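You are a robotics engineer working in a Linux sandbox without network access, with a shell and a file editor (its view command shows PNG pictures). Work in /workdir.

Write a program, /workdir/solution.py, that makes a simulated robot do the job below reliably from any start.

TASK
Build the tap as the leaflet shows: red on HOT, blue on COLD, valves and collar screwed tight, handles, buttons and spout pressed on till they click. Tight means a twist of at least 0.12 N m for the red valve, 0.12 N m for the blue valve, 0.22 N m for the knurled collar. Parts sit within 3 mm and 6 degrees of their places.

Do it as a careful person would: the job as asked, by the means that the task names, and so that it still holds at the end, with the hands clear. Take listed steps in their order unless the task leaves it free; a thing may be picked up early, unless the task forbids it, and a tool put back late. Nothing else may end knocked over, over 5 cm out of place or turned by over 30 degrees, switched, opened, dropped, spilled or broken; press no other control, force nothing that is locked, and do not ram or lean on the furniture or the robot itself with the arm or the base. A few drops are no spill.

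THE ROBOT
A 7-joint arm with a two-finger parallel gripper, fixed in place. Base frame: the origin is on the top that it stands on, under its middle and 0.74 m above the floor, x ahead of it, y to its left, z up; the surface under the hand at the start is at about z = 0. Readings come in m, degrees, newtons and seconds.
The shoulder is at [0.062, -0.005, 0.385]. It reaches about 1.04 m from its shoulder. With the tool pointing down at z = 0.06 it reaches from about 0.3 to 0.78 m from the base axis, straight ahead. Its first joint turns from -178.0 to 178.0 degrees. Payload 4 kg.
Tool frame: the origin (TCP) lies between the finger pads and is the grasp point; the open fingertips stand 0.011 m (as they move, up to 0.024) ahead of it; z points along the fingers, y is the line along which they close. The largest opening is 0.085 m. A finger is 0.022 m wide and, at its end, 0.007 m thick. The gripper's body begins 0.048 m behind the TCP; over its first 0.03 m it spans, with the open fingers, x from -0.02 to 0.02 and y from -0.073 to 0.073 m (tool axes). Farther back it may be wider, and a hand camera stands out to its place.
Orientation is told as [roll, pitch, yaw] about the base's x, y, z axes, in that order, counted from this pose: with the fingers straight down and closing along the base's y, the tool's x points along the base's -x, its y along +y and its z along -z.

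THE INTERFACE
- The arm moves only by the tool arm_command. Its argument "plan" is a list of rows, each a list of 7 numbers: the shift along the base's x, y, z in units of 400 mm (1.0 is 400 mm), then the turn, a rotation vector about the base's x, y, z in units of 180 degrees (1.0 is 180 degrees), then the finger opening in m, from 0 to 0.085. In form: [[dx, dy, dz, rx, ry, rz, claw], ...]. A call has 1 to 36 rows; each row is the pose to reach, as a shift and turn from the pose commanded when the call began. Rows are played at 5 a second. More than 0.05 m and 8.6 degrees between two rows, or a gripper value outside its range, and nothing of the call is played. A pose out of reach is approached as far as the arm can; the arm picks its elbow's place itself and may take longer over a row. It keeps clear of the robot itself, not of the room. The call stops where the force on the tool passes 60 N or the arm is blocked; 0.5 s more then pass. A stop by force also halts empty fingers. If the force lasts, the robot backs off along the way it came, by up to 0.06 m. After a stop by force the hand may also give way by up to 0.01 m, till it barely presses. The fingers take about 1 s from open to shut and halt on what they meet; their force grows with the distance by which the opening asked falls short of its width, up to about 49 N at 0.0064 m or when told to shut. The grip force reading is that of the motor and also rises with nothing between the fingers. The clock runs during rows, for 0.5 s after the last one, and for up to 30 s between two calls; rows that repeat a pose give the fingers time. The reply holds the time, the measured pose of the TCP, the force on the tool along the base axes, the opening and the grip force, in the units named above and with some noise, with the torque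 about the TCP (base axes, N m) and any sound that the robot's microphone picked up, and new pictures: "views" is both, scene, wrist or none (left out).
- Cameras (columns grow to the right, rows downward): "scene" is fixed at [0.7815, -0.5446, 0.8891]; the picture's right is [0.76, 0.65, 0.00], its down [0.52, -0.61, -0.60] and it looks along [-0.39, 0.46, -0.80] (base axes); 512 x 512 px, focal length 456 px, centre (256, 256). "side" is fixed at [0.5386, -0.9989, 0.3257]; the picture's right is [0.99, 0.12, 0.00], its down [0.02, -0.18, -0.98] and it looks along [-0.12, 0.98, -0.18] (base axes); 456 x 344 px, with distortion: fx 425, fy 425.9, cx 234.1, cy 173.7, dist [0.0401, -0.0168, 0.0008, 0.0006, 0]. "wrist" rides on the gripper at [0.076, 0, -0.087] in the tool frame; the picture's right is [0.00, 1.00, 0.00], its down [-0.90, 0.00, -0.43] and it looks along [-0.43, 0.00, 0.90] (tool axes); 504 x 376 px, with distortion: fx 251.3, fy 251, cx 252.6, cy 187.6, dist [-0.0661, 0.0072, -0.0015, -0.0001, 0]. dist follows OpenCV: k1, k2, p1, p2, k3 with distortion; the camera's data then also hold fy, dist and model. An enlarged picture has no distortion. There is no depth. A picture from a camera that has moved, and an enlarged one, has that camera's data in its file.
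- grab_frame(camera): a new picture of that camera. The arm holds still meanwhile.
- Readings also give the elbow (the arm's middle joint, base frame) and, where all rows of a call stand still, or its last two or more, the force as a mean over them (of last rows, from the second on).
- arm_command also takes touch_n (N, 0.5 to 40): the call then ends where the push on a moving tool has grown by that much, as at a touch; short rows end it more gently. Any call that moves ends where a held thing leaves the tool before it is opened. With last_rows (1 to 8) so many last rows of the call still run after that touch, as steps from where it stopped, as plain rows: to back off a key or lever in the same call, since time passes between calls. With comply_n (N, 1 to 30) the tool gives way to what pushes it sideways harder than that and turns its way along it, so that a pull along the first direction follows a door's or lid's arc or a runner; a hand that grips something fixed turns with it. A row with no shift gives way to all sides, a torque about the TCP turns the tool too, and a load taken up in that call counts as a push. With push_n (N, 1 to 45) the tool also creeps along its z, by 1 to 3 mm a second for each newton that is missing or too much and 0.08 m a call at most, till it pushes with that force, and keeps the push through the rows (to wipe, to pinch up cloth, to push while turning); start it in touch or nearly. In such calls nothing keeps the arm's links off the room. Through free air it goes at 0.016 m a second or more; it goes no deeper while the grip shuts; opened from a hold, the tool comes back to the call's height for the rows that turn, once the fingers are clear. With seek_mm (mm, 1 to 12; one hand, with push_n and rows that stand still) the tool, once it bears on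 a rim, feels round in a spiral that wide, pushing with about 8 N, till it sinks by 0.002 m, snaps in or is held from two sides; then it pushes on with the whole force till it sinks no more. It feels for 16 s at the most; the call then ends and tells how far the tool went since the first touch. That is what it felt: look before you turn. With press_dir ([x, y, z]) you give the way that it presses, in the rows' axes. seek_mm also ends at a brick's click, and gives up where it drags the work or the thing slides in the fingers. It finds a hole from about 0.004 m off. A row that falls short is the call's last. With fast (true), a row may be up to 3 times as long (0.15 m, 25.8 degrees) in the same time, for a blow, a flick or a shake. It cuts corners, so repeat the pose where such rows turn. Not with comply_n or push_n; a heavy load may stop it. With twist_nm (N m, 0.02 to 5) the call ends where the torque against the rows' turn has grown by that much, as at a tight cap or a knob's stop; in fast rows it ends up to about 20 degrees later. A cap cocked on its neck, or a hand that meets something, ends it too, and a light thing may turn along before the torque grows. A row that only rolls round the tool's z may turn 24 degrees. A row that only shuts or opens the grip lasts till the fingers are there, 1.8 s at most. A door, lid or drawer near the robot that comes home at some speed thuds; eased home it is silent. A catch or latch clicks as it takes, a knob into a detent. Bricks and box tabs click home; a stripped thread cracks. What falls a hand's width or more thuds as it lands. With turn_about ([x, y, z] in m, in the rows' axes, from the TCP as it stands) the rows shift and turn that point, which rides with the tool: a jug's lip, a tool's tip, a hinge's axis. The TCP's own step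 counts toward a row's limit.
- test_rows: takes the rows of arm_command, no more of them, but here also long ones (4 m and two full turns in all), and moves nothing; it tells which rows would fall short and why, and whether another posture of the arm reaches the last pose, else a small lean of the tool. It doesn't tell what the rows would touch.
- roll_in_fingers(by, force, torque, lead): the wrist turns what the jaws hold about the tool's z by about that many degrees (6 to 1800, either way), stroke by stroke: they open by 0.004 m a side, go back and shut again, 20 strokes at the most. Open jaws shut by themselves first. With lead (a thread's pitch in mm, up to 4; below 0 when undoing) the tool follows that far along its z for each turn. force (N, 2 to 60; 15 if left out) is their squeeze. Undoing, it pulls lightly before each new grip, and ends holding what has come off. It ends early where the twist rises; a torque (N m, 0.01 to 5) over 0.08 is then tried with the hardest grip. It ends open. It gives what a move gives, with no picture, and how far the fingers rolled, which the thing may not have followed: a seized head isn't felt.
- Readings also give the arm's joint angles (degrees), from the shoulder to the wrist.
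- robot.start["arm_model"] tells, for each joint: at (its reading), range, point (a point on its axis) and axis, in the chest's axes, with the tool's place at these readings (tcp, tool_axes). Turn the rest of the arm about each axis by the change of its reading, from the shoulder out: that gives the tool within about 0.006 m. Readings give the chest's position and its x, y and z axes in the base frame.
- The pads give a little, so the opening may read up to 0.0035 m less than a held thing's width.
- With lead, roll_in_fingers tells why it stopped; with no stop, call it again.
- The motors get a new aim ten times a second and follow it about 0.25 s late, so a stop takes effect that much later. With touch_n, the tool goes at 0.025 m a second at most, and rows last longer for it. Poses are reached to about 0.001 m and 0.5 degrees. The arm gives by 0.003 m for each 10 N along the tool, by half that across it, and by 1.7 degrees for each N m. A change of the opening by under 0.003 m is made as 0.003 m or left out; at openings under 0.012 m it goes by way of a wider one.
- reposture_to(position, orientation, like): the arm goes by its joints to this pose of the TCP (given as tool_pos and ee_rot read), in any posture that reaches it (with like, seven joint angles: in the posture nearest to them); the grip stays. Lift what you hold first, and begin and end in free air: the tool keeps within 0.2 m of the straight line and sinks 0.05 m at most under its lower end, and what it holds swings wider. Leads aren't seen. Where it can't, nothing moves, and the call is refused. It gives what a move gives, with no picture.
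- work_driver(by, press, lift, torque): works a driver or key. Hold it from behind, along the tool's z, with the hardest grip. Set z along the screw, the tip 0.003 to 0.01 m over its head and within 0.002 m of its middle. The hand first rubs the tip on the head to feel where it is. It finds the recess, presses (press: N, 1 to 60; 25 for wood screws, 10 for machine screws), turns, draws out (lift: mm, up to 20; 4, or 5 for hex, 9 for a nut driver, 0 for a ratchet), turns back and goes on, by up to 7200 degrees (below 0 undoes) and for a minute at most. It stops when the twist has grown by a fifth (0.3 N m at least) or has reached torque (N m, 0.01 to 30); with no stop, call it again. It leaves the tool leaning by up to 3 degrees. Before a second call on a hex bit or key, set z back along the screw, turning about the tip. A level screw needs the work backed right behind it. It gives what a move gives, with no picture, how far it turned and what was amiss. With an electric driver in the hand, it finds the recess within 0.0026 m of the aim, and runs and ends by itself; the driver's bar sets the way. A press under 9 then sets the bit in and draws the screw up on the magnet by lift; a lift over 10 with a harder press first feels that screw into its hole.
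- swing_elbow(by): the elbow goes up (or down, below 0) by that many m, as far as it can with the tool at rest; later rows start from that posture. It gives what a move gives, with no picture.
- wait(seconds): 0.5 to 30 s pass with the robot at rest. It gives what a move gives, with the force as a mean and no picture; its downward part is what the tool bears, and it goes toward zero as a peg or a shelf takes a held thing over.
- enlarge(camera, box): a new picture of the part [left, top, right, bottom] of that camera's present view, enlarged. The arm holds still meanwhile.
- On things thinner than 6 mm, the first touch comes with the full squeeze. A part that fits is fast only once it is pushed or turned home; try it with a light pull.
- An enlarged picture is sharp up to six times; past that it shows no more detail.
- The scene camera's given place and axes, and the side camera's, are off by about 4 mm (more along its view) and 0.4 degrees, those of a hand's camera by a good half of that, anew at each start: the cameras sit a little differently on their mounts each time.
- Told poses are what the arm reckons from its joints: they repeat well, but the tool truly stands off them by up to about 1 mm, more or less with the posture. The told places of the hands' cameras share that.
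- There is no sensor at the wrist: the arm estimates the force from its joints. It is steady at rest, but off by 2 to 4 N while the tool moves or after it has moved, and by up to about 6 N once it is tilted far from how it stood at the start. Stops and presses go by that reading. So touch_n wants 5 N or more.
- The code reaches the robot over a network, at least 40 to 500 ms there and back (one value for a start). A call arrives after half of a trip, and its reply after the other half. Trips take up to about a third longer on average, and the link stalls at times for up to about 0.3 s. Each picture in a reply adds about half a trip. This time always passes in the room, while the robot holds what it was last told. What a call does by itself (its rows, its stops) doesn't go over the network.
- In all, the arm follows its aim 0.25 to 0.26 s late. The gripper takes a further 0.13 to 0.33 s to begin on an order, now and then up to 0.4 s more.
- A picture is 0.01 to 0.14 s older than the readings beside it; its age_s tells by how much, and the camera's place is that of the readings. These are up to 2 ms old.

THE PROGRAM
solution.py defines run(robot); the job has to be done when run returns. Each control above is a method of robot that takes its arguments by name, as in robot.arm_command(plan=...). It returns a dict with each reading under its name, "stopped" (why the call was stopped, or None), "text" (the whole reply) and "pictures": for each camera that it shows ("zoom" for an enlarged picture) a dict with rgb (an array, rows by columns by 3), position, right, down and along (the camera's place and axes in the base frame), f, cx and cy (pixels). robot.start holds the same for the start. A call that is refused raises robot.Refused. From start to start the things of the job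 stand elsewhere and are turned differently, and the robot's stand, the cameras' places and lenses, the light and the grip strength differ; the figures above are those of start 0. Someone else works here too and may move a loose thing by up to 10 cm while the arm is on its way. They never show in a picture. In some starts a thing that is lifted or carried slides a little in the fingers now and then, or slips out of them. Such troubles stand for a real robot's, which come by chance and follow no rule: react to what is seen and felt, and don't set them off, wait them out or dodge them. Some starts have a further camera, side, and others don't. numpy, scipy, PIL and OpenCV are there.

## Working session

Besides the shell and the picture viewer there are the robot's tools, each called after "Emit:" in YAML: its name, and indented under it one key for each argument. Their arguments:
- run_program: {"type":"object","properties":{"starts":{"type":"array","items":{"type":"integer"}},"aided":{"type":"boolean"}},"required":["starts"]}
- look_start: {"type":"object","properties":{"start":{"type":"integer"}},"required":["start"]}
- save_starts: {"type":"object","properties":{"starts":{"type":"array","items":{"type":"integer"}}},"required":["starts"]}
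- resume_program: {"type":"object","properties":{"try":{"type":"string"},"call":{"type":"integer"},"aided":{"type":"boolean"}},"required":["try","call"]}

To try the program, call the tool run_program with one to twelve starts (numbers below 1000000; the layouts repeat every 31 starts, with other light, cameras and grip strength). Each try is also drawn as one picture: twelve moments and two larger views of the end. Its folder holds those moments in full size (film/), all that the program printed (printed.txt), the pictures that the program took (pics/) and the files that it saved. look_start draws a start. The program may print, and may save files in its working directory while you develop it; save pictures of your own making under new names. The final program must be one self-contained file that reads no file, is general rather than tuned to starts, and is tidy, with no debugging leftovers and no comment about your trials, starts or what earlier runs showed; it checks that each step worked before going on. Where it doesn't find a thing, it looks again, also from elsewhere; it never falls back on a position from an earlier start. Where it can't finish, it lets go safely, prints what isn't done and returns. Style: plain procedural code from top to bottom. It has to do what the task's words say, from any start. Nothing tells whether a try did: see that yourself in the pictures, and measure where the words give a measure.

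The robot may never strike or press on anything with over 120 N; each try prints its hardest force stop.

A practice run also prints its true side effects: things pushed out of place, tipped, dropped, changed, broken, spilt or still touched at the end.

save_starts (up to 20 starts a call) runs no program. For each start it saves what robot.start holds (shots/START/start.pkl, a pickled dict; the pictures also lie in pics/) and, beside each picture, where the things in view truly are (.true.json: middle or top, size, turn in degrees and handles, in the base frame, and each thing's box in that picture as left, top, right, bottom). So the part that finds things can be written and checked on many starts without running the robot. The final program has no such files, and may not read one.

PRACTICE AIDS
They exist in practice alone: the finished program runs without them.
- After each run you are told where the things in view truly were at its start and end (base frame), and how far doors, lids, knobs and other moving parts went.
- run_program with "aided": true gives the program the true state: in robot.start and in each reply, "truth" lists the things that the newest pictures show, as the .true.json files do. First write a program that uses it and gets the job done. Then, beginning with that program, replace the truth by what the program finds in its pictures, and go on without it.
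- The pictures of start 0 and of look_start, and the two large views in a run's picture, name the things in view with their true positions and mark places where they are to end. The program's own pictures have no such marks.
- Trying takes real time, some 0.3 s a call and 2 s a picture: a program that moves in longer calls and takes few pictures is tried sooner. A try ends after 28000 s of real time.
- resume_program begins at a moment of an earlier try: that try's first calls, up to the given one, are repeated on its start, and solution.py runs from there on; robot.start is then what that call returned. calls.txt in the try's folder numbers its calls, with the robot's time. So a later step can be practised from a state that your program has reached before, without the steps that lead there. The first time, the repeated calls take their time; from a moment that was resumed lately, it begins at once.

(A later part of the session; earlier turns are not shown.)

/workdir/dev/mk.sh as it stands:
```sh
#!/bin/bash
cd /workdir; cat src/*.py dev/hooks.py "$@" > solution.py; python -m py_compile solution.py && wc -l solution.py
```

```bash
cd /workdir; cat src/e_look.py src/f_plan.py
```

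```text
# ---------------------------------------------------------------- finding

LIKE_ENOUGH = 0.45


def new_camera(name, picture):
    pose = camera_pose(picture)
    return SimpleNamespace(
        mount=inverse(now.tool) @ pose if name == 'wrist' else pose, fix=np.eye(4), grey=common_colour(picture['rgb']),
        lens=np.array([[picture['f'], 0, picture['cx']], [0, picture['f'], picture['cy']], [0, 0, 1]]),
        distortion=np.array(picture.get('dist', np.zeros(5))), size=np.array(picture['rgb'].shape[1::-1], float))


def look(name, point=None, window=0.0):
    """A new view through a camera: all of it, or a window of that height round a point."""
    camera = now.cameras[name]
    middle = half = camera.size / 2
    if point is not None:
        pose = (now.tool if name == 'wrist' else np.eye(4)) @ camera.mount @ camera.fix
        local = np.maximum(carry(inverse(pose), point), (-1, -1, 0.02))
        half = half * np.clip(window * camera.lens[0, 0] * norm(local) / local[2] ** 2 / camera.size[1], 1 / 6, 1)
        middle = cv2.projectPoints(local, np.zeros(3), np.zeros(3), camera.lens, camera.distortion)[0].ravel()
        middle = np.clip(middle, half, camera.size - half)
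    box = np.clip([middle - half, middle + half], 0, camera.size).ravel()
    picture = now.robot.enlarge(camera=name, box=box.tolist())['pictures']['zoom']
    boxes = arm_boxes(now.joints, now.width)[:9 if name == 'wrist' else None] / MM
    arm = placed(joined(*[block(*box.T, PLAIN) for box in boxes]), now.tool)
    view = new_view(picture, camera_pose(picture) @ camera.fix, camera.grey, arm)
    view.camera = name
    hide(view, arm, 2)
    return view


def other_meshes(*left_out):
    meshes = [placed(thing.rough, thing.pose) for thing in known_things(*left_out)]
    if now.held and all(now.held is not thing for thing in left_out):
        meshes.append(placed(now.held.rough, now.tool @ now.hold))
    return meshes


def on_table(points):
    if now.tap.pose is None:
        return norm(points) < 1.1
    return (abs(carry(inverse(now.tap.pose), points)[:, :2]) < (0.65, 0.42)).all(1)


def likeness(views, thing, pose, play, start, axes=np.eye(4)):
    """Fit a thing near that pose. Returns how like the pictures it is, from 0 to 1, and the fitted pose."""
    others = other_meshes(thing)
    pose, edges = fit(views, thing.mesh, pose, play, start, axes, others)
    return min(edges, colour_match(views[0], placed(thing.mesh, pose), others) + 0.15), pose


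def examine(view, thing, poses, reach):
    """The best fit for a thing that rests within reach of one of these poses, and its likeness."""
    pose = best_match(view, thing, poses, thing.step / 2, reach)[1]
    poses = [turn_about(centre_of(thing, pose), Z, yaw) @ pose for yaw in (0, -3, 3, -6, 6)]
    pose = best_match(view, thing, poses, thing.step / 3, 2 * thing.step)[1]
    tip = {'valve': 5, 'spout': 2, 'tap': 0.1, 'leaflet': 0.1}.get(thing.kind, 1.5)
    return likeness([view], thing, pose, [4 * MM, 4 * MM, 1.5 * MM, tip, tip, 4], thing.step)


def close_looks(view, thing, rests):
    """Close views of the likeliest places for a thing in a wide view, each with the poses to try there."""
    if thing.kind == 'leaflet':
        places = carry(now.tap.pose, [(x, y, 0) for x in (-0.2, 0, 0.2) for y in (0.2, 0.4)])
    else:
        places = blobs(view, thing.paint, centre_of(thing, rests[0])[2], thing.step, 0.8 * thing.reach, on_table)
    matches = best_first(best_match(view, thing, [shift(*place[:2], 0) @ rest for rest in rests], thing.step, thing.reach)
                         for place in places[:40])
    tried = [centre_of(other) for other in known_things() if other.size < 0.1]
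    for score, pose in matches[:6]:
        centre = centre_of(thing, pose)
        if score > 0.2 and all(norm(centre - place) > 0.012 for place in tried):
            tried.append(centre)
            yield (look(view.camera, centre, thing.size + 0.025),
                   [shift(*centre[:2], 0) @ rest for rest in rests] if thing.size < 0.1 else [pose])


def without_known(view, spared=()):
    for mesh in other_meshes():
        hide(view, mesh, 1, spared)
    return view


def find_in(camera, wanted):
    """Look for things in a camera's whole view, and make sure of each in a close view."""
    view = without_known(look(camera))
    for thing in wanted:
        facing = turn(Z, heading(now.tap.pose[:, 0]) if thing.kind == 'leaflet' else 0)
        for close, poses in close_looks(view, thing, [facing @ rest for rest in thing.rests]):
            score, pose = examine(close, thing, poses, 4 * thing.step)
            if score > LIKE_ENOUGH:
                thing.pose = pose
                hide(view, placed(thing.rough, pose), 1)
                break


def view_from_above(point, distance, earlier=()):
    """Take the wrist camera to where it has a free view down on a point, and another one than it had earlier."""
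    mount, points, poses, costs = now.cameras['wrist'].mount, obstacles(), [], []
    for side, tilt in itertools.product(range(-180, 180, 30), (0, 15, 30, 45, 60)):
        tool = hand_pose(point, heading(point - SHOULDER) + side, tilt) @ shift(-carry(mount, distance * Z))
        seen = carry(inverse(tool @ mount), points)
        blocked = ((norm(seen[:, :2]) < 0.02) & (seen[:, 2] < distance - 0.03)).any()
        alike = any(angle_between((tool @ mount)[:3, 2], point - view.pose[:3, 3]) < 32 for view in earlier)
        poses.append(tool)
        costs.append(abs(side) / 90 + 4 * blocked + 8 * alike)
    go_to_any(poses, costs)


def lookouts(hint=None):
    """Move the arm over more and more of the table, and name the cameras to look through meanwhile."""
    yield 'scene'
    places = [(carry(now.tap.pose, (x, y, 0)), 0.42) for y in (0.12, -0.2) for x in (0, -0.33, 0.33)]
    if hint is not None:
        places = sorted(places + [(hint * (1, 1, 0), 0.34)], key=lambda place: norm(place[0] - hint))
    for index, (place, distance) in enumerate(places):
        try:
            view_from_above(place, distance)
        except Mishap:
            continue
        yield from ('wrist', 'scene') if index % 2 == 0 else ('wrist',)


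def find(wanted):
    for camera in lookouts():
        find_in(camera, [thing for thing in wanted if thing.pose is None])
        if all(thing.pose is not None for thing in wanted):
            break


def on_column(part, point):
    """Whether a point is at or over the top of the column that a part goes on."""
    x, y, z = carry(inverse(now.tap.pose), point)
    return math.hypot(x - part.x, y) < 0.04 and z > 0.06


def within_column(part, pose):
    """Whether a pose would have a part lower on its column than it can get."""
    x, y, z = carry(inverse(now.tap.pose), centre_of(part, pose))
    return math.hypot(x - part.x, y) < 0.02 and z < part.home + middle_of(part.mesh)[2] - 5 * MM and part.kind != 'spout'


def refined(views, part, pose):
    """Likeness and pose of a part that is roughly in that pose in some views."""
    for degrees in (9, 6, 4):
        poses = [turn_about(centre_of(part, pose), axis, degrees) @ pose for axis in (0 * X, X, -X, Y, -Y, Z, -Z)]
        pose = search(views, part.rough, poses, part.step / 2, grid(part.step / 2, part.step, part.step))[0][1]
    return likeness(views, part, pose, [3 * MM] * 3 + [6] * 3, part.step)


def pin_down(part, point):
    """Measure from two sides a part that lies near a point in any way at all, if it is there."""
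    part.pose, part.last_seen, views, reach = None, point, [], 0.015 + part.size / 4
    spread_fingers(0.085)
    poses = [shift(point) @ attitude for attitude in attitudes(part)]
    for rise in (0, reach):
        view_from_above(point, 0.2 + part.size, views)
        view = look('wrist', point, part.size + 0.07)
        views.append(view if on_column(part, point) else without_known(view, (WOOD, PLAIN)))
        matches = search(views, part.rough, poses, part.step, grid(part.step, reach, rise))
        poses = [pose for _, pose in matches if not within_column(part, pose)][:50]
    fits = [(0, None)]
    while poses and len(fits) < 6:
        fits.append(refined(views, part, poses[0]))
        poses = [pose for pose in poses if angle_between(pose[:3, 2], poses[0][:3, 2]) > 25
                 or part.kind == 'spout' and angle_between(pose[:3, 0], poses[0][:3, 0]) > 25]
    score, pose = best_first(fits)[0]
    part.pose = pose if score > LIKE_ENOUGH else None


def find_again(part):
    """Look for a part that was dropped or moved; first on its column, if that is where it was last."""
    if part.last_seen is not None and on_column(part, part.last_seen):
        pin_down(part, carry(now.tap.pose @ shift(part.x, 0, part.landing), middle_of(part.mesh)))
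    for camera in lookouts(part.last_seen) if part.pose is None else ():
        sightings = []
        for close, poses in close_looks(without_known(look(camera), (WOOD, PLAIN)), part, part.rests + part.tumbles):
            sightings.append(best_match(without_known(close, (WOOD, PLAIN)), part, poses, part.step / 2, 4 * part.step))
            if sightings[-1][0] > 0.5:
                break
        for score, pose in best_first(sightings)[:2]:
            if score > 0.25 and part.pose is None:
                pin_down(part, centre_of(part, pose))
        if part.pose is not None:
            break
    if part.pose is None:
        raise Mishap('it was not found')


def find_tap():
    """Find the tap in the scene camera's view and tell its HOT side by the labels; the arm makes way if need be."""
    tap, labels = now.tap, labels_mesh()
    for side in (None, 0, -60, 60):
        if side is not None:
            move(lifted(now.tool, max(0.4 - now.tool[2, 3], 0)))
            swing(np.array([side, -5, 0, 95, 0, 90, 0]))
        tap.pose = None
        find_in('scene', [tap])
        if tap.pose is not None:
            view = look('scene', centre_of(tap), 0.3)
            ways = [tap.pose, tap.pose @ turn(Z, 180)]
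            inks = [ink_share(view, placed(labels, pose), other_meshes()) for pose in ways]
            if max(inks) > 2 * min(inks) + 0.03:
                tap.pose = ways[np.argmax(inks)]
                return
    tap.pose = None
    raise Mishap('the tap was not found')


def correct_camera(views, play, sway, start):
    """Fit the tap and the camera's mount together."""
    told = views[0].pose
    body = body_mesh(32) if views[0].camera == 'wrist' else now.tap.mesh
    now.tap.pose, edges = fit(views, body, now.tap.pose, play, start, others=other_meshes(now.tap), sway=sway)
    camera = now.cameras[views[0].camera]
    camera.fix = camera.fix @ inverse(told) @ views[0].pose
    return edges


def measure_tap():
    """Look at the tap from all round, to learn its place and how the cameras truly sit."""
    tap, views = now.tap, []
    tap.pose = shift(*tap.pose[:2, 3], 0) @ turn(Z, heading(tap.pose[:, 0]))
    set_fingers(0.085)
    outwards = heading(tap.pose[:3, 3] - SHOULDER)
    for side, tilt in ((-120, 0), (0, 0), (120, 0), (60, -30)):
        options = list(itertools.product((0, -20, 20, -40, 40), (0.16, 0.2, 0.25)))
        go_to_any([hand_pose(carry(tap.pose, (0, 0, 0.06)), outwards + side + more, tilt) @ shift(0, 0, 0.06 - height)
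                   for more, height in options], [abs(more) / 10 + 30 * height for more, height in options])
        if not views:
            tap.pose = best_match(look('wrist'), tap, [tap.pose], 1.5 * MM, 0.025)[1]
        views += [look('wrist', carry(tap.pose, (x, 0, 0.05)), 0.085) for x in (-0.09, 0, 0.09)]
    if correct_camera(views, [5 * MM, 5 * MM, 0.3 * MM, 0.03, 0.03, 1], [3 * MM] * 3 + [0.4] * 3, 3 * MM) < 0.3:
        raise Mishap('the tap does not look as it should')
    views = [look('scene', carry(tap.pose, (x, 0, 0.03)), 0.18) for x in (-0.07, 0.07)]
    correct_camera(views, [0] * 6, [6 * MM] * 3 + [0.4] * 3, 8 * MM)


def get_to_know_the_table():
    find_tap()
    find([now.leaflet])
    measure_tap()
    score, pose = examine(look('scene'), now.leaflet, [now.leaflet.pose], 0.03) if now.leaflet.pose is not None else (0, None)
    if score > LIKE_ENOUGH:
        now.leaflet.pose = pose
    order = ['spout', 'rack', 'handle', 'collar', 'shroud', 'valve', 'button', 'liner']
    wanted = sorted([thing for thing in now.things if thing.kind in order], key=lambda thing: order.index(thing.kind))
    find(wanted)
    if wanted[0].pose is not None:
        now.holder.pose = shift(*wanted[0].pose[:2, 3], 0) @ turn(Z, heading(wanted[0].pose[:, 0]))


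# ---------------------------------------------------------------- choosing grips

LIFT = 0.055


def grips(part, pose):
    """Ways to hold a part that rests in that pose: a cost, the tool's pose and the waist."""
    for place in part.waists:
        across = pose[:3, :3] @ place.across
        if abs(across[2]) > 0.4:
            continue
        down = unit(across[2] * across - Z)
        level = shift(carry(pose, place.centre))
        level[:3, :3] = np.c_[np.cross(across, down), across, down]
        for tilt in (0, 15, -15, 30, -30, 45, -45, 60):
            sine, cosine = abs(math.sin(math.radians(tilt))), math.cos(math.radians(tilt))
            half = min(22 * MM, place.depth / (sine + 1e-9)) / 2
            on_pad = (np.sign(tilt) * (half - 11 * MM), 0, fingertip(place.width) - (place.depth - half * sine) / cosine)
            leaning = turn(Y, tilt) @ shift(-np.array(on_pad))
            for aside, up in itertools.product((0, 4, -4, 7, -7), (0, 0.45)):
                tool = level @ shift(aside * MM, 0, -up * place.depth) @ leaning
                x, _, z = carry(inverse(tool) @ pose, place.bearing).T
                if np.minimum(11 * MM - abs(x), fingertip(place.width) - z).max() > 2.5 * MM:
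                    yield place.cost + (aside / 4) ** 2 + 3 * up, tool, place


def way_off(part, tool):
    """The direction in which the open hand leaves a part. A finger under the spout's arch cannot go straight up."""
    return -tool[:3, 2] if part.kind == 'spout' else Z


def finger_room(tool, joints, width, rise, own, others, way=Z):
    """Cost of coming along a line to a pose between things and shutting the fingers there, and the best opening."""
    shut = arm_boxes(joints, width)
    most = clearance(tool, shut, others, 8 * MM) if headroom(tool, shut) > MM else 0
    points, best = np.concatenate([own, others]), (MM, None)
    for spare in (16 * MM, 10 * MM, 6 * MM):
        gap, boxes = min(most, spare / 2), arm_boxes(joints, width + spare)
        for distance in (0, 0.012, 0.03, rise):
            if gap > best[0]:
                gap = clearance(shift(distance * way) @ tool, boxes, points, gap)
        if gap > best[0]:
            best = (gap, width + spare)
    return (5 * (1 - best[0] / (8 * MM)) ** 2, best[1]) if best[1] else (math.inf, None)


def stack_top(part):
    """Height of the column that a part goes on, with what is on it already."""
    below = [other for other in now.parts if other.done and other.x == part.x]
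    return max([0.07 if part.x else 0.082] + [other.home + other.mesh['faces'][..., 2].max() for other in below])


def seats(part):
    """The poses in which a part may come to rest on the tap, and how far over them it hovers first."""
    poses = [now.tap.pose @ shift(part.x, 0, part.landing) @ turn(Z, spin) for spin in part.spins]
    return poses, stack_top(part) + 0.03 - part.landing


def choose_put(part, hold, width, targets, rise, start, others):
    """The best of some poses to put a part in that is held in this way, and its cost."""
    def judge(option):
        target, tool, joints = option
        fall = np.clip(1.5 * MM - headroom(tool, arm_boxes(joints, width)), 0, 8 * MM)
        target, tool = lifted(target, fall), lifted(tool, fall)
        cost, opening = finger_room(tool, joints, width, rise, carry(target, part.points), others, way_off(part, tool))
        return cost + fall / (4 * MM), SimpleNamespace(target=target, joints=joints, opening=opening, rise=rise)

    options = []
    for target in targets:
        tool = target @ inverse(hold)
        cost, joints = awkwardness(tool, rise, start) if tool[2, 2] < -0.4 else (math.inf, None)
        options.append((cost, (target, tool, joints)))
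    return cheapest(options, judge, 1)


def choose_grip(part, pose, targets_for, others):
    """The best grip on a part in that pose that also lets it be put in one of the poses from targets_for."""
    def judge(option):
        tool, place, joints = option
        if clearance(tool, arm_boxes(joints, place.width + 3 * MM), own, MM) == 0:
            return math.inf, None
        cost, opening = finger_room(tool, joints, place.width, LIFT, own, others)
        hold = inverse(tool) @ pose
        if opening:
            cost += choose_put(part, hold, place.width, *targets_for(tool, place), joints, others)[0]
        return cost, SimpleNamespace(hold=hold, width=place.width, joints=joints, opening=opening)

    own, options = carry(pose, part.points), []
    for extra, tool, place in grips(part, pose):
        cost, joints = awkwardness(tool, LIFT, now.joints)
        options.append((cost + extra, (tool, place, joints)))
    return cheapest(options, judge, 1.5)[1]


def grip_for_seat(part, pose, others):
    on_tap, rise = seats(part)
    return choose_grip(part, pose, lambda _, place: (on_tap if norm(place.centre[:2]) < 5 * MM else [], rise), others)


def free_spots(part, others):
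    """A few places on the table with room all round, in easy reach and away from its edges."""
    offsets = np.array(list(itertools.product(np.arange(-0.5, 0.51, 0.025), np.arange(-0.3, 0.2, 0.025), [0])))
    spots, others = carry(now.tap.pose, offsets) * (1, 1, 0), others[::3]
    room = np.array([(norm(others[:, :2] - spot[:2]) - 0.7 * np.minimum(others[:, 2], 0.15)).min() for spot in spots])
    costs = (5 * abs(norm((spots - SHOULDER)[:, :2]) - 0.52) + norm(spots - centre_of(part)) + 2 * norm(offsets)
             + 10 * np.maximum(0.2 - spots[:, 0], 0) + 60 * np.maximum(0.035 + part.size / 2 - room, 0))
    for _ in range(3):
        spot = spots[np.argmin(costs)]
        costs[norm(spots - spot) < 0.1] = math.inf
        yield spot


def table_poses(part, pose, spot, across=X, tilt=None):
    """Poses at a spot in which to put a part down: as it lies in that pose, or tipped about the fingers' line."""
    change = 0 if tilt is None else angle_between(pose[:3, 2], Z) - tilt
    for way in (1, -1):
        attitude = turn(across, way * change) @ shift(-pose[:3, 3]) @ pose
        if tilt is None or abs(angle_between(attitude[:3, 2], Z) - tilt) < 12:
            first = resting(part.solid, attitude, 0)
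            return [shift(spot) @ turn(Z, yaw) @ first for yaw in ROUND]
    return []


def plan_pick(part):
    """A grip that takes a part to the tap or else to a free spot, where it lies more upright or can be gripped better."""
    def righted(tool, _=None):
        return table_poses(part, part.pose, spot, tool[:3, 1], 0 if tilt < 105 else tilt - 103), LIFT

    others, tilt = obstacles(part), angle_between(part.pose[:3, 2], Z)
    grip, part.detour = grip_for_seat(part, part.pose, others), []
    if grip or not choose_grip(part, part.pose, lambda *_: ([part.pose], LIFT), others):
        return grip
    for spot in free_spots(part, others):
        grip = part.kind not in ('valve', 'spout') and choose_grip(part, part.pose, righted, others)
        if grip:
            part.detour = righted(part.pose @ inverse(grip.hold))[0]
            return grip
        poses = table_poses(part, part.pose, spot)
        part.detour = [pose for pose in poses[::2] if grip_for_seat(part, pose, others)] or poses
        grip = choose_grip(part, part.pose, lambda *_: (part.detour, LIFT), others)
        if grip:
            return grip
    return None


def plan_drag(part):
    """Where to set the shut fingertips on a part, in which posture, and how to draw it to where it has more room."""
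    def judge(option):
        tool, joints, slide = option
        way = [lifted(tool, height) for height in (-3 * MM, 0.02, LIFT)] + [shift(share * slide) @ tool for share in (0.5, 1)]
        gap = min(clearance(pose, arm_boxes(joints, 0), others, 8 * MM) for pose in way)
        return 5 * (1 - gap / (8 * MM)) ** 2 if gap > MM and postures(way[-1]) else math.inf, option

    own, others = carry(part.pose, part.points), obstacles(part)
    top, tree, slides = own[own[:, 2] > own[:, 2].max() - 2 * MM].mean(0), KDTree(others), []
    for slide in (carry(turn(Z, degrees), 0.05 * X) for degrees in ROUND):
        rooms = [tree.query(own[::4] + share * slide)[0].min() for share in (0, 0.1, 0.2, 0.4, 0.7, 1)]
        if min(rooms) > min(rooms[0] - MM, 5 * MM):
            slides.append((10 * norm(top + slide - now.tap.pose[:3, 3]) - 300 * min(rooms[-1], 0.04), slide))
    options = []
    for side, tilt in itertools.product(ROUND, (0, 20, -20, 40, -40)):
        tool = hand_pose(top, side, tilt) @ shift(np.sign(tilt) * 11 * MM, 0, -fingertip(0))
        cost, joints = awkwardness(tool, LIFT, now.joints)
        options += [(cost + more, (tool, joints, slide)) for more, slide in slides]
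    return cheapest(options, judge)[1]
```

```bash
cd /workdir; cat src/g_job.py src/h_run.py; cat dev/hooks.py dev/stress.py dev/sum.sh dev/seg.sh
```

```text
# ---------------------------------------------------------------- handling a part

def with_letter(view, part, pose):
    """A button's pose with x along its letter's right; other parts keep theirs."""
    if part.kind != 'button':
        return pose
    degrees, sureness = letter_turn(view, pose, part.paint)
    return pose @ turn(Z, wrapped(degrees, 360 / len(part.spins))) if sureness > 0.5 else pose


def lose(part, reason):
    part.last_seen, part.pose = now.tool[:3, 3] if now.held else centre_of(part), None
    now.held = None
    raise Mishap(reason)


def look_again(part):
    """Measure a loose part from close by."""
    view = look('wrist', centre_of(part), part.size + 0.04)
    score, pose = examine(view, part, [part.pose], 0.012)
    if score < LIKE_ENOUGH:
        lose(part, 'it is not where it was')
    part.pose = with_letter(view, part, pose)


def reach_down(tool):
    move(tool, step=0.005, touch_n=12)
    if miss(tool) > 3 * MM:
        move(lifted(tool, LIFT))
        raise Mishap('the fingers met something on the way down')


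def drag_clear(part):
    """Draw a part that has no room for the fingers away from what stands round it."""
    tool, joints, slide = plan_drag(part) or (None, None, None)
    if tool is None:
        lose(part, 'there is no room to grip it')
    set_fingers(0)
    travel(lifted(tool, LIFT), joints)
    settle(lifted(tool, 0.01))
    move(lifted(tool, -6 * MM), step=2 * MM, touch_n=6)
    move(lifted(now.aim, -2.5 * MM))
    move(shift(slide) @ now.aim, step=4 * MM, touch_n=20)
    move(lifted(now.aim, LIFT), step=0.02)
    pin_down(part, centre_of(part) + slide)


def pick_up(part):
    for _ in range(4):
        grip, planned = plan_pick(part), part.pose
        if not grip:
            return drag_clear(part)
        spread_fingers(grip.opening)
        travel(lifted(part.pose @ inverse(grip.hold), LIFT), grip.joints)
        look_again(part)
        if part.kind == 'button':
            grip.hold = grip.hold @ turn(Z, heading((inverse(planned) @ part.pose)[:, 0]))
        tool, others = part.pose @ inverse(grip.hold), obstacles(part)
        targets = (part.detour, LIFT) if part.detour else seats(part)
        opening = finger_room(tool, now.joints, grip.width, LIFT, carry(part.pose, part.points), others)[1]
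        if (opening and miss(lifted(tool, LIFT)) < 0.012
                and choose_put(part, grip.hold, grip.width, *targets, now.joints, others)[1]):
            break
    else:
        raise Mishap('no grip suits it')
    set_fingers(opening)
    settle(lifted(tool, 0.03))
    reach_down(tool)
    set_fingers(0)
    if not -5 * MM < now.width - grip.width < 2.5 * MM:
        set_fingers(opening)
        move(lifted(tool, LIFT))
        raise Mishap('the fingers did not close on it')
    now.held, now.hold, now.held_width, now.tries, now.clicked = part, inverse(now.tool) @ part.pose, now.width, 0, False
    now.hold[1, 3] = grip.hold[1, 3]
    move(lifted(tool, LIFT), step=0.02)


def check_hold(part):
    if now.width < 3 * MM:
        lose(part, 'it slipped out of the fingers')


def measure_hold(part, more_views=()):
    """See how the part truly sits between the fingers. Returns whether it could be made out."""
    check_hold(part)
    expected, others = now.tool @ now.hold, other_meshes(part)
    views = [look('wrist', centre_of(part, expected), part.size + 0.02), *more_views]
    pose, edges = fit(views, part.mesh, expected, [2 * MM, 0.3 * MM, MM, 1, 2, 1], 2 * MM, now.tool, others)
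    if edges < 0.6:
        pads = carry(now.tool, (0, 0, fingertip(now.width) - 8 * MM))
        turned_poses = [turn_about(pads, now.tool[:3, 1], degrees) @ expected for degrees in range(-40, 41, 5)]
        slides = grid(1.5 * MM, 0.014)[:, [0, 2, 1]] @ now.tool[:3, :3].T
        slid = search(views[:1], part.rough, turned_poses, part.step / 2, slides)[0][1]
        slid, found = fit(views, part.mesh, slid, [3 * MM, 0.3 * MM, 3 * MM, 1, 6, 2], 2 * MM, now.tool, others)
        pose, edges = (slid, found) if found > edges + 0.03 else (pose, edges)
    if edges > 0.35:
        now.hold = inverse(now.tool) @ with_letter(views[0], part, pose)
    return edges > 0.35


def column_in(view, part):
    """The tap's pose, corrected by where this view shows the column that a part goes on."""
    below = [other for other in now.parts if other.done and other.x == part.x]
    stack = joined(column_mesh(part.x / MM, 32), *[placed(other.mesh, inverse(now.tap.pose) @ other.pose) for other in below])
    pose, edges = fit([view], stack, now.tap.pose, [MM, MM, 0.1 * MM, 0, 0, 0], 1.5 * MM, others=other_meshes(now.tap, *below))
    return pose if edges > 0.3 else now.tap.pose


def let_go(part, opening, rise):
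    """Ease off, open the fingers and lift the hand."""
    ease_off()
    part.pose, now.held = now.tool @ now.hold, None
    set_fingers(opening)
    move(shift(rise * way_off(part, now.aim)) @ now.aim, step=0.02)


def put_on_table(part):
    """Put the held part down on a free spot: as planned, else upright, else as it lay."""
    def choices():
        yield part.detour
        for spot in free_spots(part, others):
            if part.kind not in ('valve', 'spout'):
                yield table_poses(part, now.tool @ now.hold, spot, now.tool[:3, 1], 0)
            yield table_poses(part, part.pose, spot)

    check_hold(part)
    others = obstacles()
    puts = (choose_put(part, now.hold, now.held_width, targets, LIFT, now.joints, others)[1] for targets in choices())
    put = next(filter(None, puts), None)
    if not put:
        raise Mishap('there is no room to put it down')
    travel(lifted(put.target, LIFT) @ inverse(now.hold), put.joints)
    measure_hold(part)
    tool = put.target @ inverse(now.hold)
    move(lifted(tool, 0.015))
    move(lifted(tool, -4 * MM), step=2 * MM, touch_n=6)
    check_hold(part)
    let_go(part, put.opening, LIFT)
    part.last_seen, part.pose = centre_of(part), None


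def press_home(deep_enough=-math.inf):
    """Push harder and harder on what the hand bears on, till it clicks or the hand is that low."""
    for force in (30, 45, 45, None):
        if force:
            push_down(force)
        else:
            move(lifted(now.aim, -3 * MM), step=MM, touch_n=12)
        if now.clicked or now.tool[2, 3] < deep_enough:
            return True
    return False


def line_up(part, put):
    """Hover over the column till the wrist camera shows the part right above it. Returns the tool's pose to go to."""
    travel(lifted(put.target, put.rise) @ inverse(now.hold), put.joints)
    for _ in range(3):
        view = look('wrist', carry(now.tap.pose, (part.x, 0, stack_top(part) - 0.005)), 0.085)
        if not measure_hold(part, [view]):
            raise Mishap('it cannot be made out between the fingers')
        target = column_in(view, part) @ inverse(now.tap.pose) @ put.target
        tool = target @ inverse(now.hold)
        put.opening = finger_room(tool, now.joints, now.held_width, put.rise, carry(target, part.points), obstacles(),
                                  way_off(part, tool))[1]
        if miss(lifted(tool, put.rise)) > 0.02 or not put.opening:
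            break
        if miss(lifted(tool, put.rise)) < 4 * MM:
            return tool
        move(lifted(tool, put.rise))
    raise Mishap('it sits differently in the fingers')


def put_on_tap(part, put):
    """Lower the held part on to its column. A button is only set down, for it must click with one even push."""
    tool = line_up(part, put)
    settle(lifted(tool, put.rise - 0.026))
    move(lifted(tool, 0.5 * MM if part.kind == 'button' else -3 * MM), step=2 * MM, touch_n=10)
    check_hold(part)
    if now.tool[2, 3] - tool[2, 3] > 2.5 * MM:
        push_down(12, seek_mm=4)
    if now.tool[2, 3] - tool[2, 3] > 2.5 * MM:
        move(lifted(tool, put.rise), step=0.02)
        raise Mishap('it does not go on')
    if part.kind == 'spout':
        press_home()
    let_go(part, put.opening, max(put.rise, 0.045))


def deliver(part):
    """Take the held part to the tap or, where this grip will not do, to the table."""
    check_hold(part)
    now.tries += 1
    put = choose_put(part, now.hold, now.held_width, *seats(part), now.joints, obstacles())[1]
    if put and now.tries <= 3 and not part.detour:
        put_on_tap(part, put)
    else:
        put_on_table(part)
        pin_down(part, part.last_seen)


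def stand_over(part, turned_by=0):
    """Bring the open hand upright over a part on the tap."""
    spread_fingers(max(now.opening, 0.05))
    above = carry(now.tap.pose, (part.x, 0, carry(part.pose, part.points)[:, 2].max() + 0.05))
    turns = np.arange(-180, 180, 15)
    go_to_any([hand_pose(above, heading(now.tool[:, 0]) + turned_by + more) for more in turns], abs(turns) / 100)


def inspect(part):
    """Measure how a part sits on its column."""
    view = look('wrist', centre_of(part) - 0.01 * Z, part.size + 0.05)
    tap = column_in(view, part)
    score, pose = best_first(likeness([view], part, lifted(part.pose, rise), [MM, MM, 2 * MM, 2, 2, 5], 2 * MM)
                             for rise in (0, 3 * MM, -3 * MM))[0]
    if score > LIKE_ENOUGH:
        part.pose = now.tap.pose @ inverse(tap) @ with_letter(view, part, pose)
    return score > LIKE_ENOUGH


def sits(part, height):
    """Whether a part stands on its column, rightly turned and no higher than that."""
    if part.pose is None or now.held:
        return False
    pose = inverse(now.tap.pose @ shift(part.x, 0, 0)) @ part.pose
    twist = abs(wrapped(heading(pose[:, 0]), 360 / len(part.spins))) if part.spins is not ROUND else 0
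    return (norm(pose[:2, 3]) < 2.5 * MM and part.home - 6 * MM < pose[2, 3] < height
            and angle_between(pose[:3, 2], Z) < 6 and twist < 4)


def seen_to_sit(part, height):
    """Look at a part on the tap, and in doubt from other sides too."""
    seen = False
    for turned_by in (0, 60, 60):
        stand_over(part, turned_by)
        if inspect(part):
            seen = True
            if sits(part, height):
                return True
    if not seen:
        lose(part, 'it is not on its column')
    return False


def screw_tight(part):
    width, tips, torque = (0.0277, 23 * MM, 0.35) if part.kind == 'valve' else (0.043, 10 * MM, 0.45)
    set_fingers(width + 0.016)
    tool = hand_pose(carry(now.tap.pose, (part.x, 0, 0)), heading(now.aim[:, 0]))
    tool[2, 3] = part.pose[2, 3] + tips + fingertip(width)
    settle(lifted(tool, 0.025))
    reach_down(tool)
    stops = 0
    for _ in range(8):
        command('roll_in_fingers', by=90 if stops else 720, force=30, torque=torque, lead=1.5)
        now.opening = now.width
        stops = stops + 1 if 'twist' in (now.stop or '') else 0
        if stops == 2:
            break
    part.pose = lifted(part.pose, now.tool[2, 3] - tool[2, 3])
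    move(lifted(now.aim, 0.06))
    return stops == 2


def press_on(part):
    """Press on a part with the fingertips. The liner is home without a click."""
    opening = 0.021 if part.kind == 'liner' else 0
    set_fingers(opening)
    top = part.home + part.mesh['faces'][..., 2].max()
    tool = hand_pose(carry(now.tap.pose, (part.x, 0, top + fingertip(opening))), heading(now.aim[:, 0]))
    settle(lifted(tool, part.landing - part.home + 0.005))
    home = press_home(tool[2, 3] + 1.5 * MM if part.kind == 'liner' else -math.inf)
    part.pose = lifted(part.pose, now.tap.pose[2, 3] + part.home + now.tool[2, 3] - tool[2, 3] - part.pose[2, 3])
    move(lifted(now.aim, 0.06))
    return home


def fasten(part):
    """Returns whether the part was felt or heard to be fast."""
    if part.kind in ('valve', 'collar'):
        return screw_tight(part)
    if part.kind in ('handle', 'button', 'liner'):
        return press_on(part)
    return part.kind == 'shroud' or now.clicked


def fetch(part):
    """Pick a part up and put it on the tap, or first on a better spot."""
    if not now.held:
        pick_up(part)
    if now.held:
        deliver(part)


def install(part):
    """Do one step of the leaflet, trying again after each mishap."""
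    for _ in range(24):
        try:
            if part.pose is None:
                back_off()
                spread_fingers(0.085)
                find_again(part)
            if not sits(part, part.landing + 3 * MM) or part.kind == 'spout' and not now.clicked:
                fetch(part)
            if part.pose is None or not on_column(part, carry(part.pose, 0.03 * Z)):
                continue
            if not seen_to_sit(part, part.landing + 3 * MM):
                raise Mishap('it does not sit right')
            if not fasten(part) or not seen_to_sit(part, part.home + 2.8 * MM):
                raise Mishap('it is not home')
            spin = heading((inverse(now.tap.pose) @ part.pose)[:, 0])
            part.pose, part.done = now.tap.pose @ shift(part.x, 0, part.home) @ turn(Z, spin), True
            return
        except Mishap as mishap:
            print(f'{part.name}: {mishap}')


# ---------------------------------------------------------------- the job

def begin(robot):
    now.robot, now.clicked, now.held, now.hold, now.opening = robot, False, None, None, 0.085
    take_readings(robot.start)
    now.aim, now.aim_weight = now.tool, 2
    now.cameras = {name: new_camera(name, robot.start['pictures'][name]) for name in ('scene', 'wrist')}
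    now.tap, now.leaflet, now.rack, now.holder = new_fixtures()
    now.parts = new_parts()
    now.things = [now.tap, now.leaflet, now.rack, now.holder, *now.parts]


def build():
    for part in now.parts:
        install(part)
        if not part.done:
            break


def withdraw():
    """Set down what is still held and take the hand up and away."""
    if now.held:
        try:
            put_on_table(now.held)
        except Mishap:
            if now.held:
                move(lifted(now.aim, -now.tool[2, 3]), step=0.01, touch_n=6)
                let_go(now.held, now.width + 0.016, LIFT)
    back_off()


def run(robot):
    begin(robot)
    for stage in (get_to_know_the_table, build, withdraw):
        try:
            if stage is not build or now.tap.pose is not None:
                stage()
        except Mishap as mishap:
            print(mishap)
    missing = [part.name for part in now.parts if not part.done]
    print('Not done: ' + ', '.join(missing) if missing else 'The tap is built.')


# ======== development hooks
import time as _time, pickle as _pickle, os as _os
from PIL import Image as _Image
np.set_printoptions(precision=4, suppress=True, linewidth=200)
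_D = SimpleNamespace(t0=_time.time(), c0=_time.process_time(), sim=0.0, n=0, calls=0, save=True)
def log(*a):
    with open('log.txt', 'a') as f:
        _print('[%4d c%-3d r%-4d cpu%-3d]' % (_D.sim, _D.calls, _time.time() - _D.t0, _time.process_time() - _D.c0), *a, file=f)
_print = print
def print(*a):
    log('PRINT', *a); _print(*a, flush=True)
def _p(pose):
    if now.tap.pose is not None: pose = inverse(now.tap.pose) @ pose
    return '(%.1f %.1f %.1f | yaw %.1f tilt %.1f)' % (*(pose[:3, 3] / MM), heading(pose[:, 0]), angle_between(pose[:3, 2], Z))
def _overlay(view, mesh, others, tag):
    im = np.ascontiguousarray(view.rgb).copy()
    pts, n = contour(view, mesh, 4, joined(view.arm, *others))
    if len(pts):
        uv = pixels(view, pts); o, w = edge_offsets(view, uv, n, 1.0)
        for (u, v), ww in zip(uv, w):
            cv2.circle(im, (int((u - .5) * 16), int((v - .5) * 16)), 8, (0, 255, 0) if ww > 0.4 else (255, 0, 255), -1, cv2.LINE_AA, 4)
    cv2.putText(im, tag, (4, 14), 0, 0.45, (0, 0, 0), 3); cv2.putText(im, tag, (4, 14), 0, 0.45, (255, 255, 0), 1)
    _D.n += 1
    _Image.fromarray(im).save('fit_%03d.jpg' % _D.n, quality=88)
def _wrap(name, after=None, before=None):
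    f = globals().get(name)
    if f is None: return
    def g(*a, **k):
        if before: before(*a, **k)
        r = f(*a, **k)
        if after: after(r, *a, **k)
        return r
    globals()[name] = g
def _cmd(_, control, aim=None, **k):
    r = _D.reply; _D.sim = r['time']; _D.calls += 1
    extra = {a: b for a, b in k.items() if a not in ('plan', 'position', 'orientation', 'like')}
    notes = [l for l in r['text'].split('\n') if l.split(':')[0] not in ('time', 'tool_pos', 'ee_rot', 'force', 'ft_torque', 'gripper_width', 'finger_force', 'joint angles', 'elbow', 'chest position', 'chest axes', 'mean force') and not l.startswith('joints allow')]
    log('   .', control[:5], len(k.get('plan', [])), _p(now.tool @ turn(X, 180)), 'w%.1f' % (now.width / MM), 'F', now.force, 'J', np.round(now.joints).astype(int), extra or '', '>> ' + ' | '.join(notes) if notes else '')
_wrap('command', _cmd)
_wrap('take_readings', None, lambda r: setattr(_D, 'reply', r))
def _look(r, *a, **k):
    _D.calls += 1; r.number = _D.calls
    if r.camera == 'wrist':
        m = inverse(now.cameras['wrist'].mount @ now.cameras['wrist'].fix) @ inverse(now.tool) @ r.pose
        log('      look', np.round(m[:3, 3] / MM, 1), np.round(turn_between(np.eye(4), m), 2))
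_wrap('look', _look)
def _fit(r, views, mesh, pose, play, start=0, axes=None, others=(), sway=None):
    if _D.save:
        for v in views: _overlay(v, placed(mesh, r[0]), others, 'c%d e%.2f' % (v.number, r[1]))
    d = inverse(pose) @ r[0]
    log('      fit #%d c%d edges %.2f moved' % (_D.n, views[0].number, r[1]), np.round((carry(r[0], middle_of(mesh)) - carry(pose, middle_of(mesh))) / MM, 1), np.round(turn_between(pose, r[0]), 1))
_wrap('fit', _fit)
_wrap('likeness', lambda r, views, thing, *a, **k: log('    like', views[0].camera, thing.name, '%.2f' % r[0], _p(r[1])))
_wrap('ink_share', lambda r, *a: log('    ink %.3f' % r))
_wrap('letter_turn', lambda r, *a: log('    letter', r))
_wrap('correct_camera', lambda r, views, *a: log('  camera', views[0].camera, now.cameras[views[0].camera].fix[:3, 3] / MM, turn_between(np.eye(4), now.cameras[views[0].camera].fix), 'tap', now.tap.pose[:3, 3], heading(now.tap.pose[:, 0]), now.tap.pose[:3, 2]))
_wrap('find_in', lambda r, camera, wanted, *a: log('  find_in', camera, 'missing:', [t.name for t in wanted if t.pose is None]))
def _known(*a):
    for t in now.things:
        log('  KNOWN', t.name, None if t.pose is None else (centre_of(t), round(heading(t.pose[:, 0]), 1), _p(t.pose)))
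_wrap('get_to_know_the_table', _known)
def _dump(tag):
    _pickle.dump({k: v for k, v in vars(now).items() if k != 'robot'}, open('state_%s_c%d.pkl' % (tag, _D.calls), 'wb'))

_wrap('install', lambda r, part: log('=== end', part.name, part.done), lambda part: (_dump('%02d' % [p.name for p in now.parts].index(part.name)), log('=== install', part.name)))
def _grip(r, part):
    if not r: return log('  plan', part.name, 'NO GRIP')
    t = part.pose @ inverse(r.hold)
    log('  plan', part.name, 'tool', _p(t @ turn(X, 180)), 'camup %.2f' % t[2, 0], 'width', r.width, 'open', r.opening, 'J', np.round(r.joints), 'detour' if part.detour else '')
_wrap('plan_pick', _grip)
_wrap('measure_hold', lambda r, *a: log('  hold', np.round(now.hold[:3, 3] / MM, 1), np.round(now.hold[:3, 2], 3)), lambda *a: log('  hold before', np.round(now.hold[:3, 3] / MM, 1), np.round(now.hold[:3, 2], 3)))
_wrap('inspect', lambda r, part: log('  INSPECT', part.name, _p(part.pose)))
_wrap('let_go', None, lambda part, *a: log('  LETGO', part.name, _p(now.tool @ now.hold)))
_wrap('fasten', lambda r, part: log('  FASTEN', part.name, r, _p(part.pose)))
def _resume(robot, path):
    now.robot = _Proxy(robot)
    fresh = {t.name: t for t in (*new_fixtures(), *new_parts())}
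    vars(now).update(_pickle.load(open(path, 'rb')))
    for t in now.things:
        for k, v in vars(fresh[t.name]).items():
            if k not in ('pose', 'done', 'last_seen', 'detour'): setattr(t, k, v)
    take_readings(robot.start) if 'tool_pos' in robot.start else None
    now.aim, now.aim_weight = now.tool, 0
class _Proxy:
    def __init__(s, robot): s.r = robot
    def __getattr__(s, n):
        if n == 'reposture_to':
            def h(**k):
                try: return s.r.reposture_to(**k)
                except s.r.Refused as e:
                    log('   REFUSED', np.round(k['like']), e); raise
            return h
        if n != 'enlarge': return getattr(s.r, n)
        def g(**k):
            r = s.r.enlarge(**k); _D.sim = r.get('time', _D.sim)
            part = getattr(_D, 'part', None)
            if part is not None and now.tap.pose is not None:
                for t in r.get('truth', []):
                    if part.kind in t['name'] and (part.paint not in (RED, BLUE) or part.name.split()[0] in t['name']) and not (part.kind == 'valve' and 'shroud' in t['name']) and not (part.kind == 'spout' and 'liner' in t['name']):
                        line = 'TRUE %s %s yaw %d tilt %s' % (t['name'], np.round(carry(inverse(now.tap.pose), t['centre']) / MM, 1), round(t['yaw'] - heading(now.tap.pose[:, 0])), t['tilt'])
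                        if line != getattr(_D, 'true', ''): log('      ' + line)
                        _D.true = line
            return r
        return g
def _begin(r, robot): now.robot = _Proxy(robot)
_wrap('begin', _begin)
_wrap('install', None, lambda part: setattr(_D, 'part', part))
_wrap('run', lambda r, robot: (_dump('end'), print('real', int(_time.time() - _D.t0))))
def _pin0(part, point):
    _dump('pin'); log('  PIN', part.name, np.round(carry(inverse(now.tap.pose), point) / MM))
def _pin1(r, part, point):
    log('  PINNED', part.name, None if part.pose is None else (np.round(carry(inverse(now.tap.pose), centre_of(part)) / MM, 1), _p(part.pose)), getattr(_D, 'true', ''))
_wrap('pin_down', _pin1, _pin0)
_wrap('find_again', None, lambda part: (_dump('lost'), log('  FIND AGAIN', part.name)))
_wrap('best_route', lambda r, *a: log('    route', None if r is None else len(r[1])))
_wrap('best_match', lambda r, view, thing, poses, step, reach: log('      match', thing.name, '%.2f' % r[0], _p(r[1])) if thing.last_seen is not None and abs(reach - 4 * thing.step) < 1e-9 and step < thing.step else None)

# ======== stress test: let go of each part once, somewhere on its way
import random as _random
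_S = SimpleNamespace(rng=None, dropped=set(), left=None)
_command0 = command
def command(control, aim=None, **k):
    if _S.rng is None:
        _S.rng = _random.Random(int(now.cameras['scene'].grey[0] * 1e6) + SEED)
    part = now.held
    if part and part.name not in _S.dropped and part.kind in KINDS and aim is not None and miss(aim) > 5 * MM and now.width > 3 * MM:
        if _S.left is None:
            _S.left = _S.rng.uniform(0.5, 5.5)
        if _S.left < 1:
            share, _S.left = _S.rng.uniform(0.3, 1), None
            _S.dropped.add(part.name)
            try:
                if control == 'reposture_to':
                    j = now.joints + share * (np.array(k['like']) - now.joints); t = tool_pose(j)
                    o = Rotation.from_matrix(t[:3, :3] * [-1, 1, -1]).as_euler('xyz', degrees=True)
                    _command0(control, t, position=t[:3, 3].tolist(), orientation=o.tolist(), like=j.tolist())
                else:
                    plan = np.array(k['plan']); plan[:, :6] *= share
                    _command0(control, None, **dict(k, plan=plan.tolist()))
            except Mishap:
                pass
            log('  DROP', part.name, _p(now.tool @ now.hold))
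            _command0('arm_command', None, plan=[[0, 0, 0, 0, 0, 0, min(now.width + 0.02, 0.085)]] * 3)
            _command0('arm_command', None, plan=[[0, 0, 0, 0, 0, 0, 0]])
            now.stop = 'the held thing left the tool (test)'
            return
        _S.left -= 1
    return _command0(control, aim, **k)
#!/bin/bash
# short view of a run's log
f=$(ls -d /workdir/runs/$1*|head -1)/log.txt
grep -E "=== install|plan |PRINT|INSPECT|FASTEN|LETGO|REFUSED|heard|left the tool|PINNED|FIND AGAIN|DROP" $f | sed -E 's/ r[0-9]+ +cpu[0-9]+ *//; s/ +/ /g' | cut -c1-${2:-170}
#!/bin/bash
# seg.sh RUN from to : log lines between calls
f=$(ls -d /workdir/runs/$1*|head -1)/log.txt
awk -v a=$2 -v b=$3 '{match($0,/ c[0-9]+/); c=substr($0,RSTART+2,RLENGTH-2)+0; if(c>=a&&c<=b)print}' $f | grep -v "   look " | sed -E 's/ r[0-9]+ +cpu[0-9]+ *//; s/ +/ /g; s/stopped in row/row/; s/the force on the tool changed by as much as.*/TOUCH/' | cut -c1-${4:-190}
```

```bash
cd /workdir; dev/mk.sh; cp -r src old/src_031; cat dev/mc.py; cat dev/mcall.sh
```

```text
1832 solution.py
exec(open('/workdir/dev/mock.py').read().split("if __name__")[0])
# mc.py RUN kind tiltlist n seed [board]
r,kind,n,seed=sys.argv[1],sys.argv[2],int(sys.argv[4]),int(sys.argv[5])
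tilts=eval(sys.argv[3]); rng=np.random.default_rng(seed)
for tilt in tilts:
  for k in range(n):
    load_state(r,'00'); part=thing(kind)
    for p in now.parts[:now.parts.index(part)]:
        p.pose=seats(p)[0][0]@shift(0,0,p.home-p.landing); p.done=True
    others=obstacles(part)
    while True:
        onboard=len(sys.argv)>6
        off=rng.uniform((-.135,-.045),(.135,.045)) if onboard else rng.uniform((-.3,-.27),(.3,.12))
        pose=shift(carry(now.tap.pose,(*off,0))*(1,1,0)+Z*0.0205*onboard)@resting(part.solid,turn(Y if kind=='spout' else X,tilt)@turn(Z,0 if kind=='spout' else rng.uniform(0,360) if tilt%180==0 or kind not in('valve','handle') else 0),rng.uniform(0,360))
        pts=carry(pose,part.points)[::3]; oo=others[(norm(others[:,:2]-centre_of(part,pose)[:2])<part.size)&(others[:,2]>0.0202*onboard)]
        inb=(abs(off)<(.14,.05)).all()
        if inb==onboard and (len(oo)==0 or norm(oo[:,None]-pts[None]).min()>0.003): break
    part.pose=pose; print('--',kind,tilt,np.round(off/MM),flush=True)
    try:
        for _ in range(4):
            if carry_part(part): break
            t=angle_between(part.pose[:3,2],Z)
            want={'button':(0,50,90,180),'liner':(0,82,180),'handle':(0,27,153,180)}.get(part.kind,(0,90,180))
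            if part.kind not in('valve','spout'):
                if part.kind=='handle': new=0 if t<90 else 180
                else: new=min(want,key=lambda w:abs(w-t))
                ax=unit(np.cross(Z,part.pose[:3,2]))
                part.pose=shift(centre_of(part)*(1,1,0))@resting(part.solid,turn(ax,new-t)@shift(-part.pose[:3,3])@part.pose,0)
        else: print('FAIL loop')
    except Mishap as e:
        print('FAIL',e); import traceback; tb=traceback.extract_tb(e.__traceback__); print('    ',[(f.name,f.lineno) for f in tb[1:]])
        pickle.dump(dict(vars(now)),open('/tmp/fail_%s_%s_%d.pkl'%(kind,tilt,k),'wb'))
# mcall.sh RUN seed n
set -f
cd /workdir
for k in "valve [90,90,0]" "shroud [0,90,180]" "handle [0,180,27]" "button [0,90,180]" "liner [0,82,180]" "collar [0,90,180]" "spout [90,-90]"; do
 a=($k)
 nice python dev/mc.py $1 ${a[0]} "${a[1]}" $3 $2 > /tmp/mc_$1_${a[0]}_table.txt 2>&1
 [ ${a[0]} != spout ] && nice python dev/mc.py $1 ${a[0]} "${a[1]}" 3 $2 board > /tmp/mc_$1_${a[0]}_board.txt 2>&1
done
```

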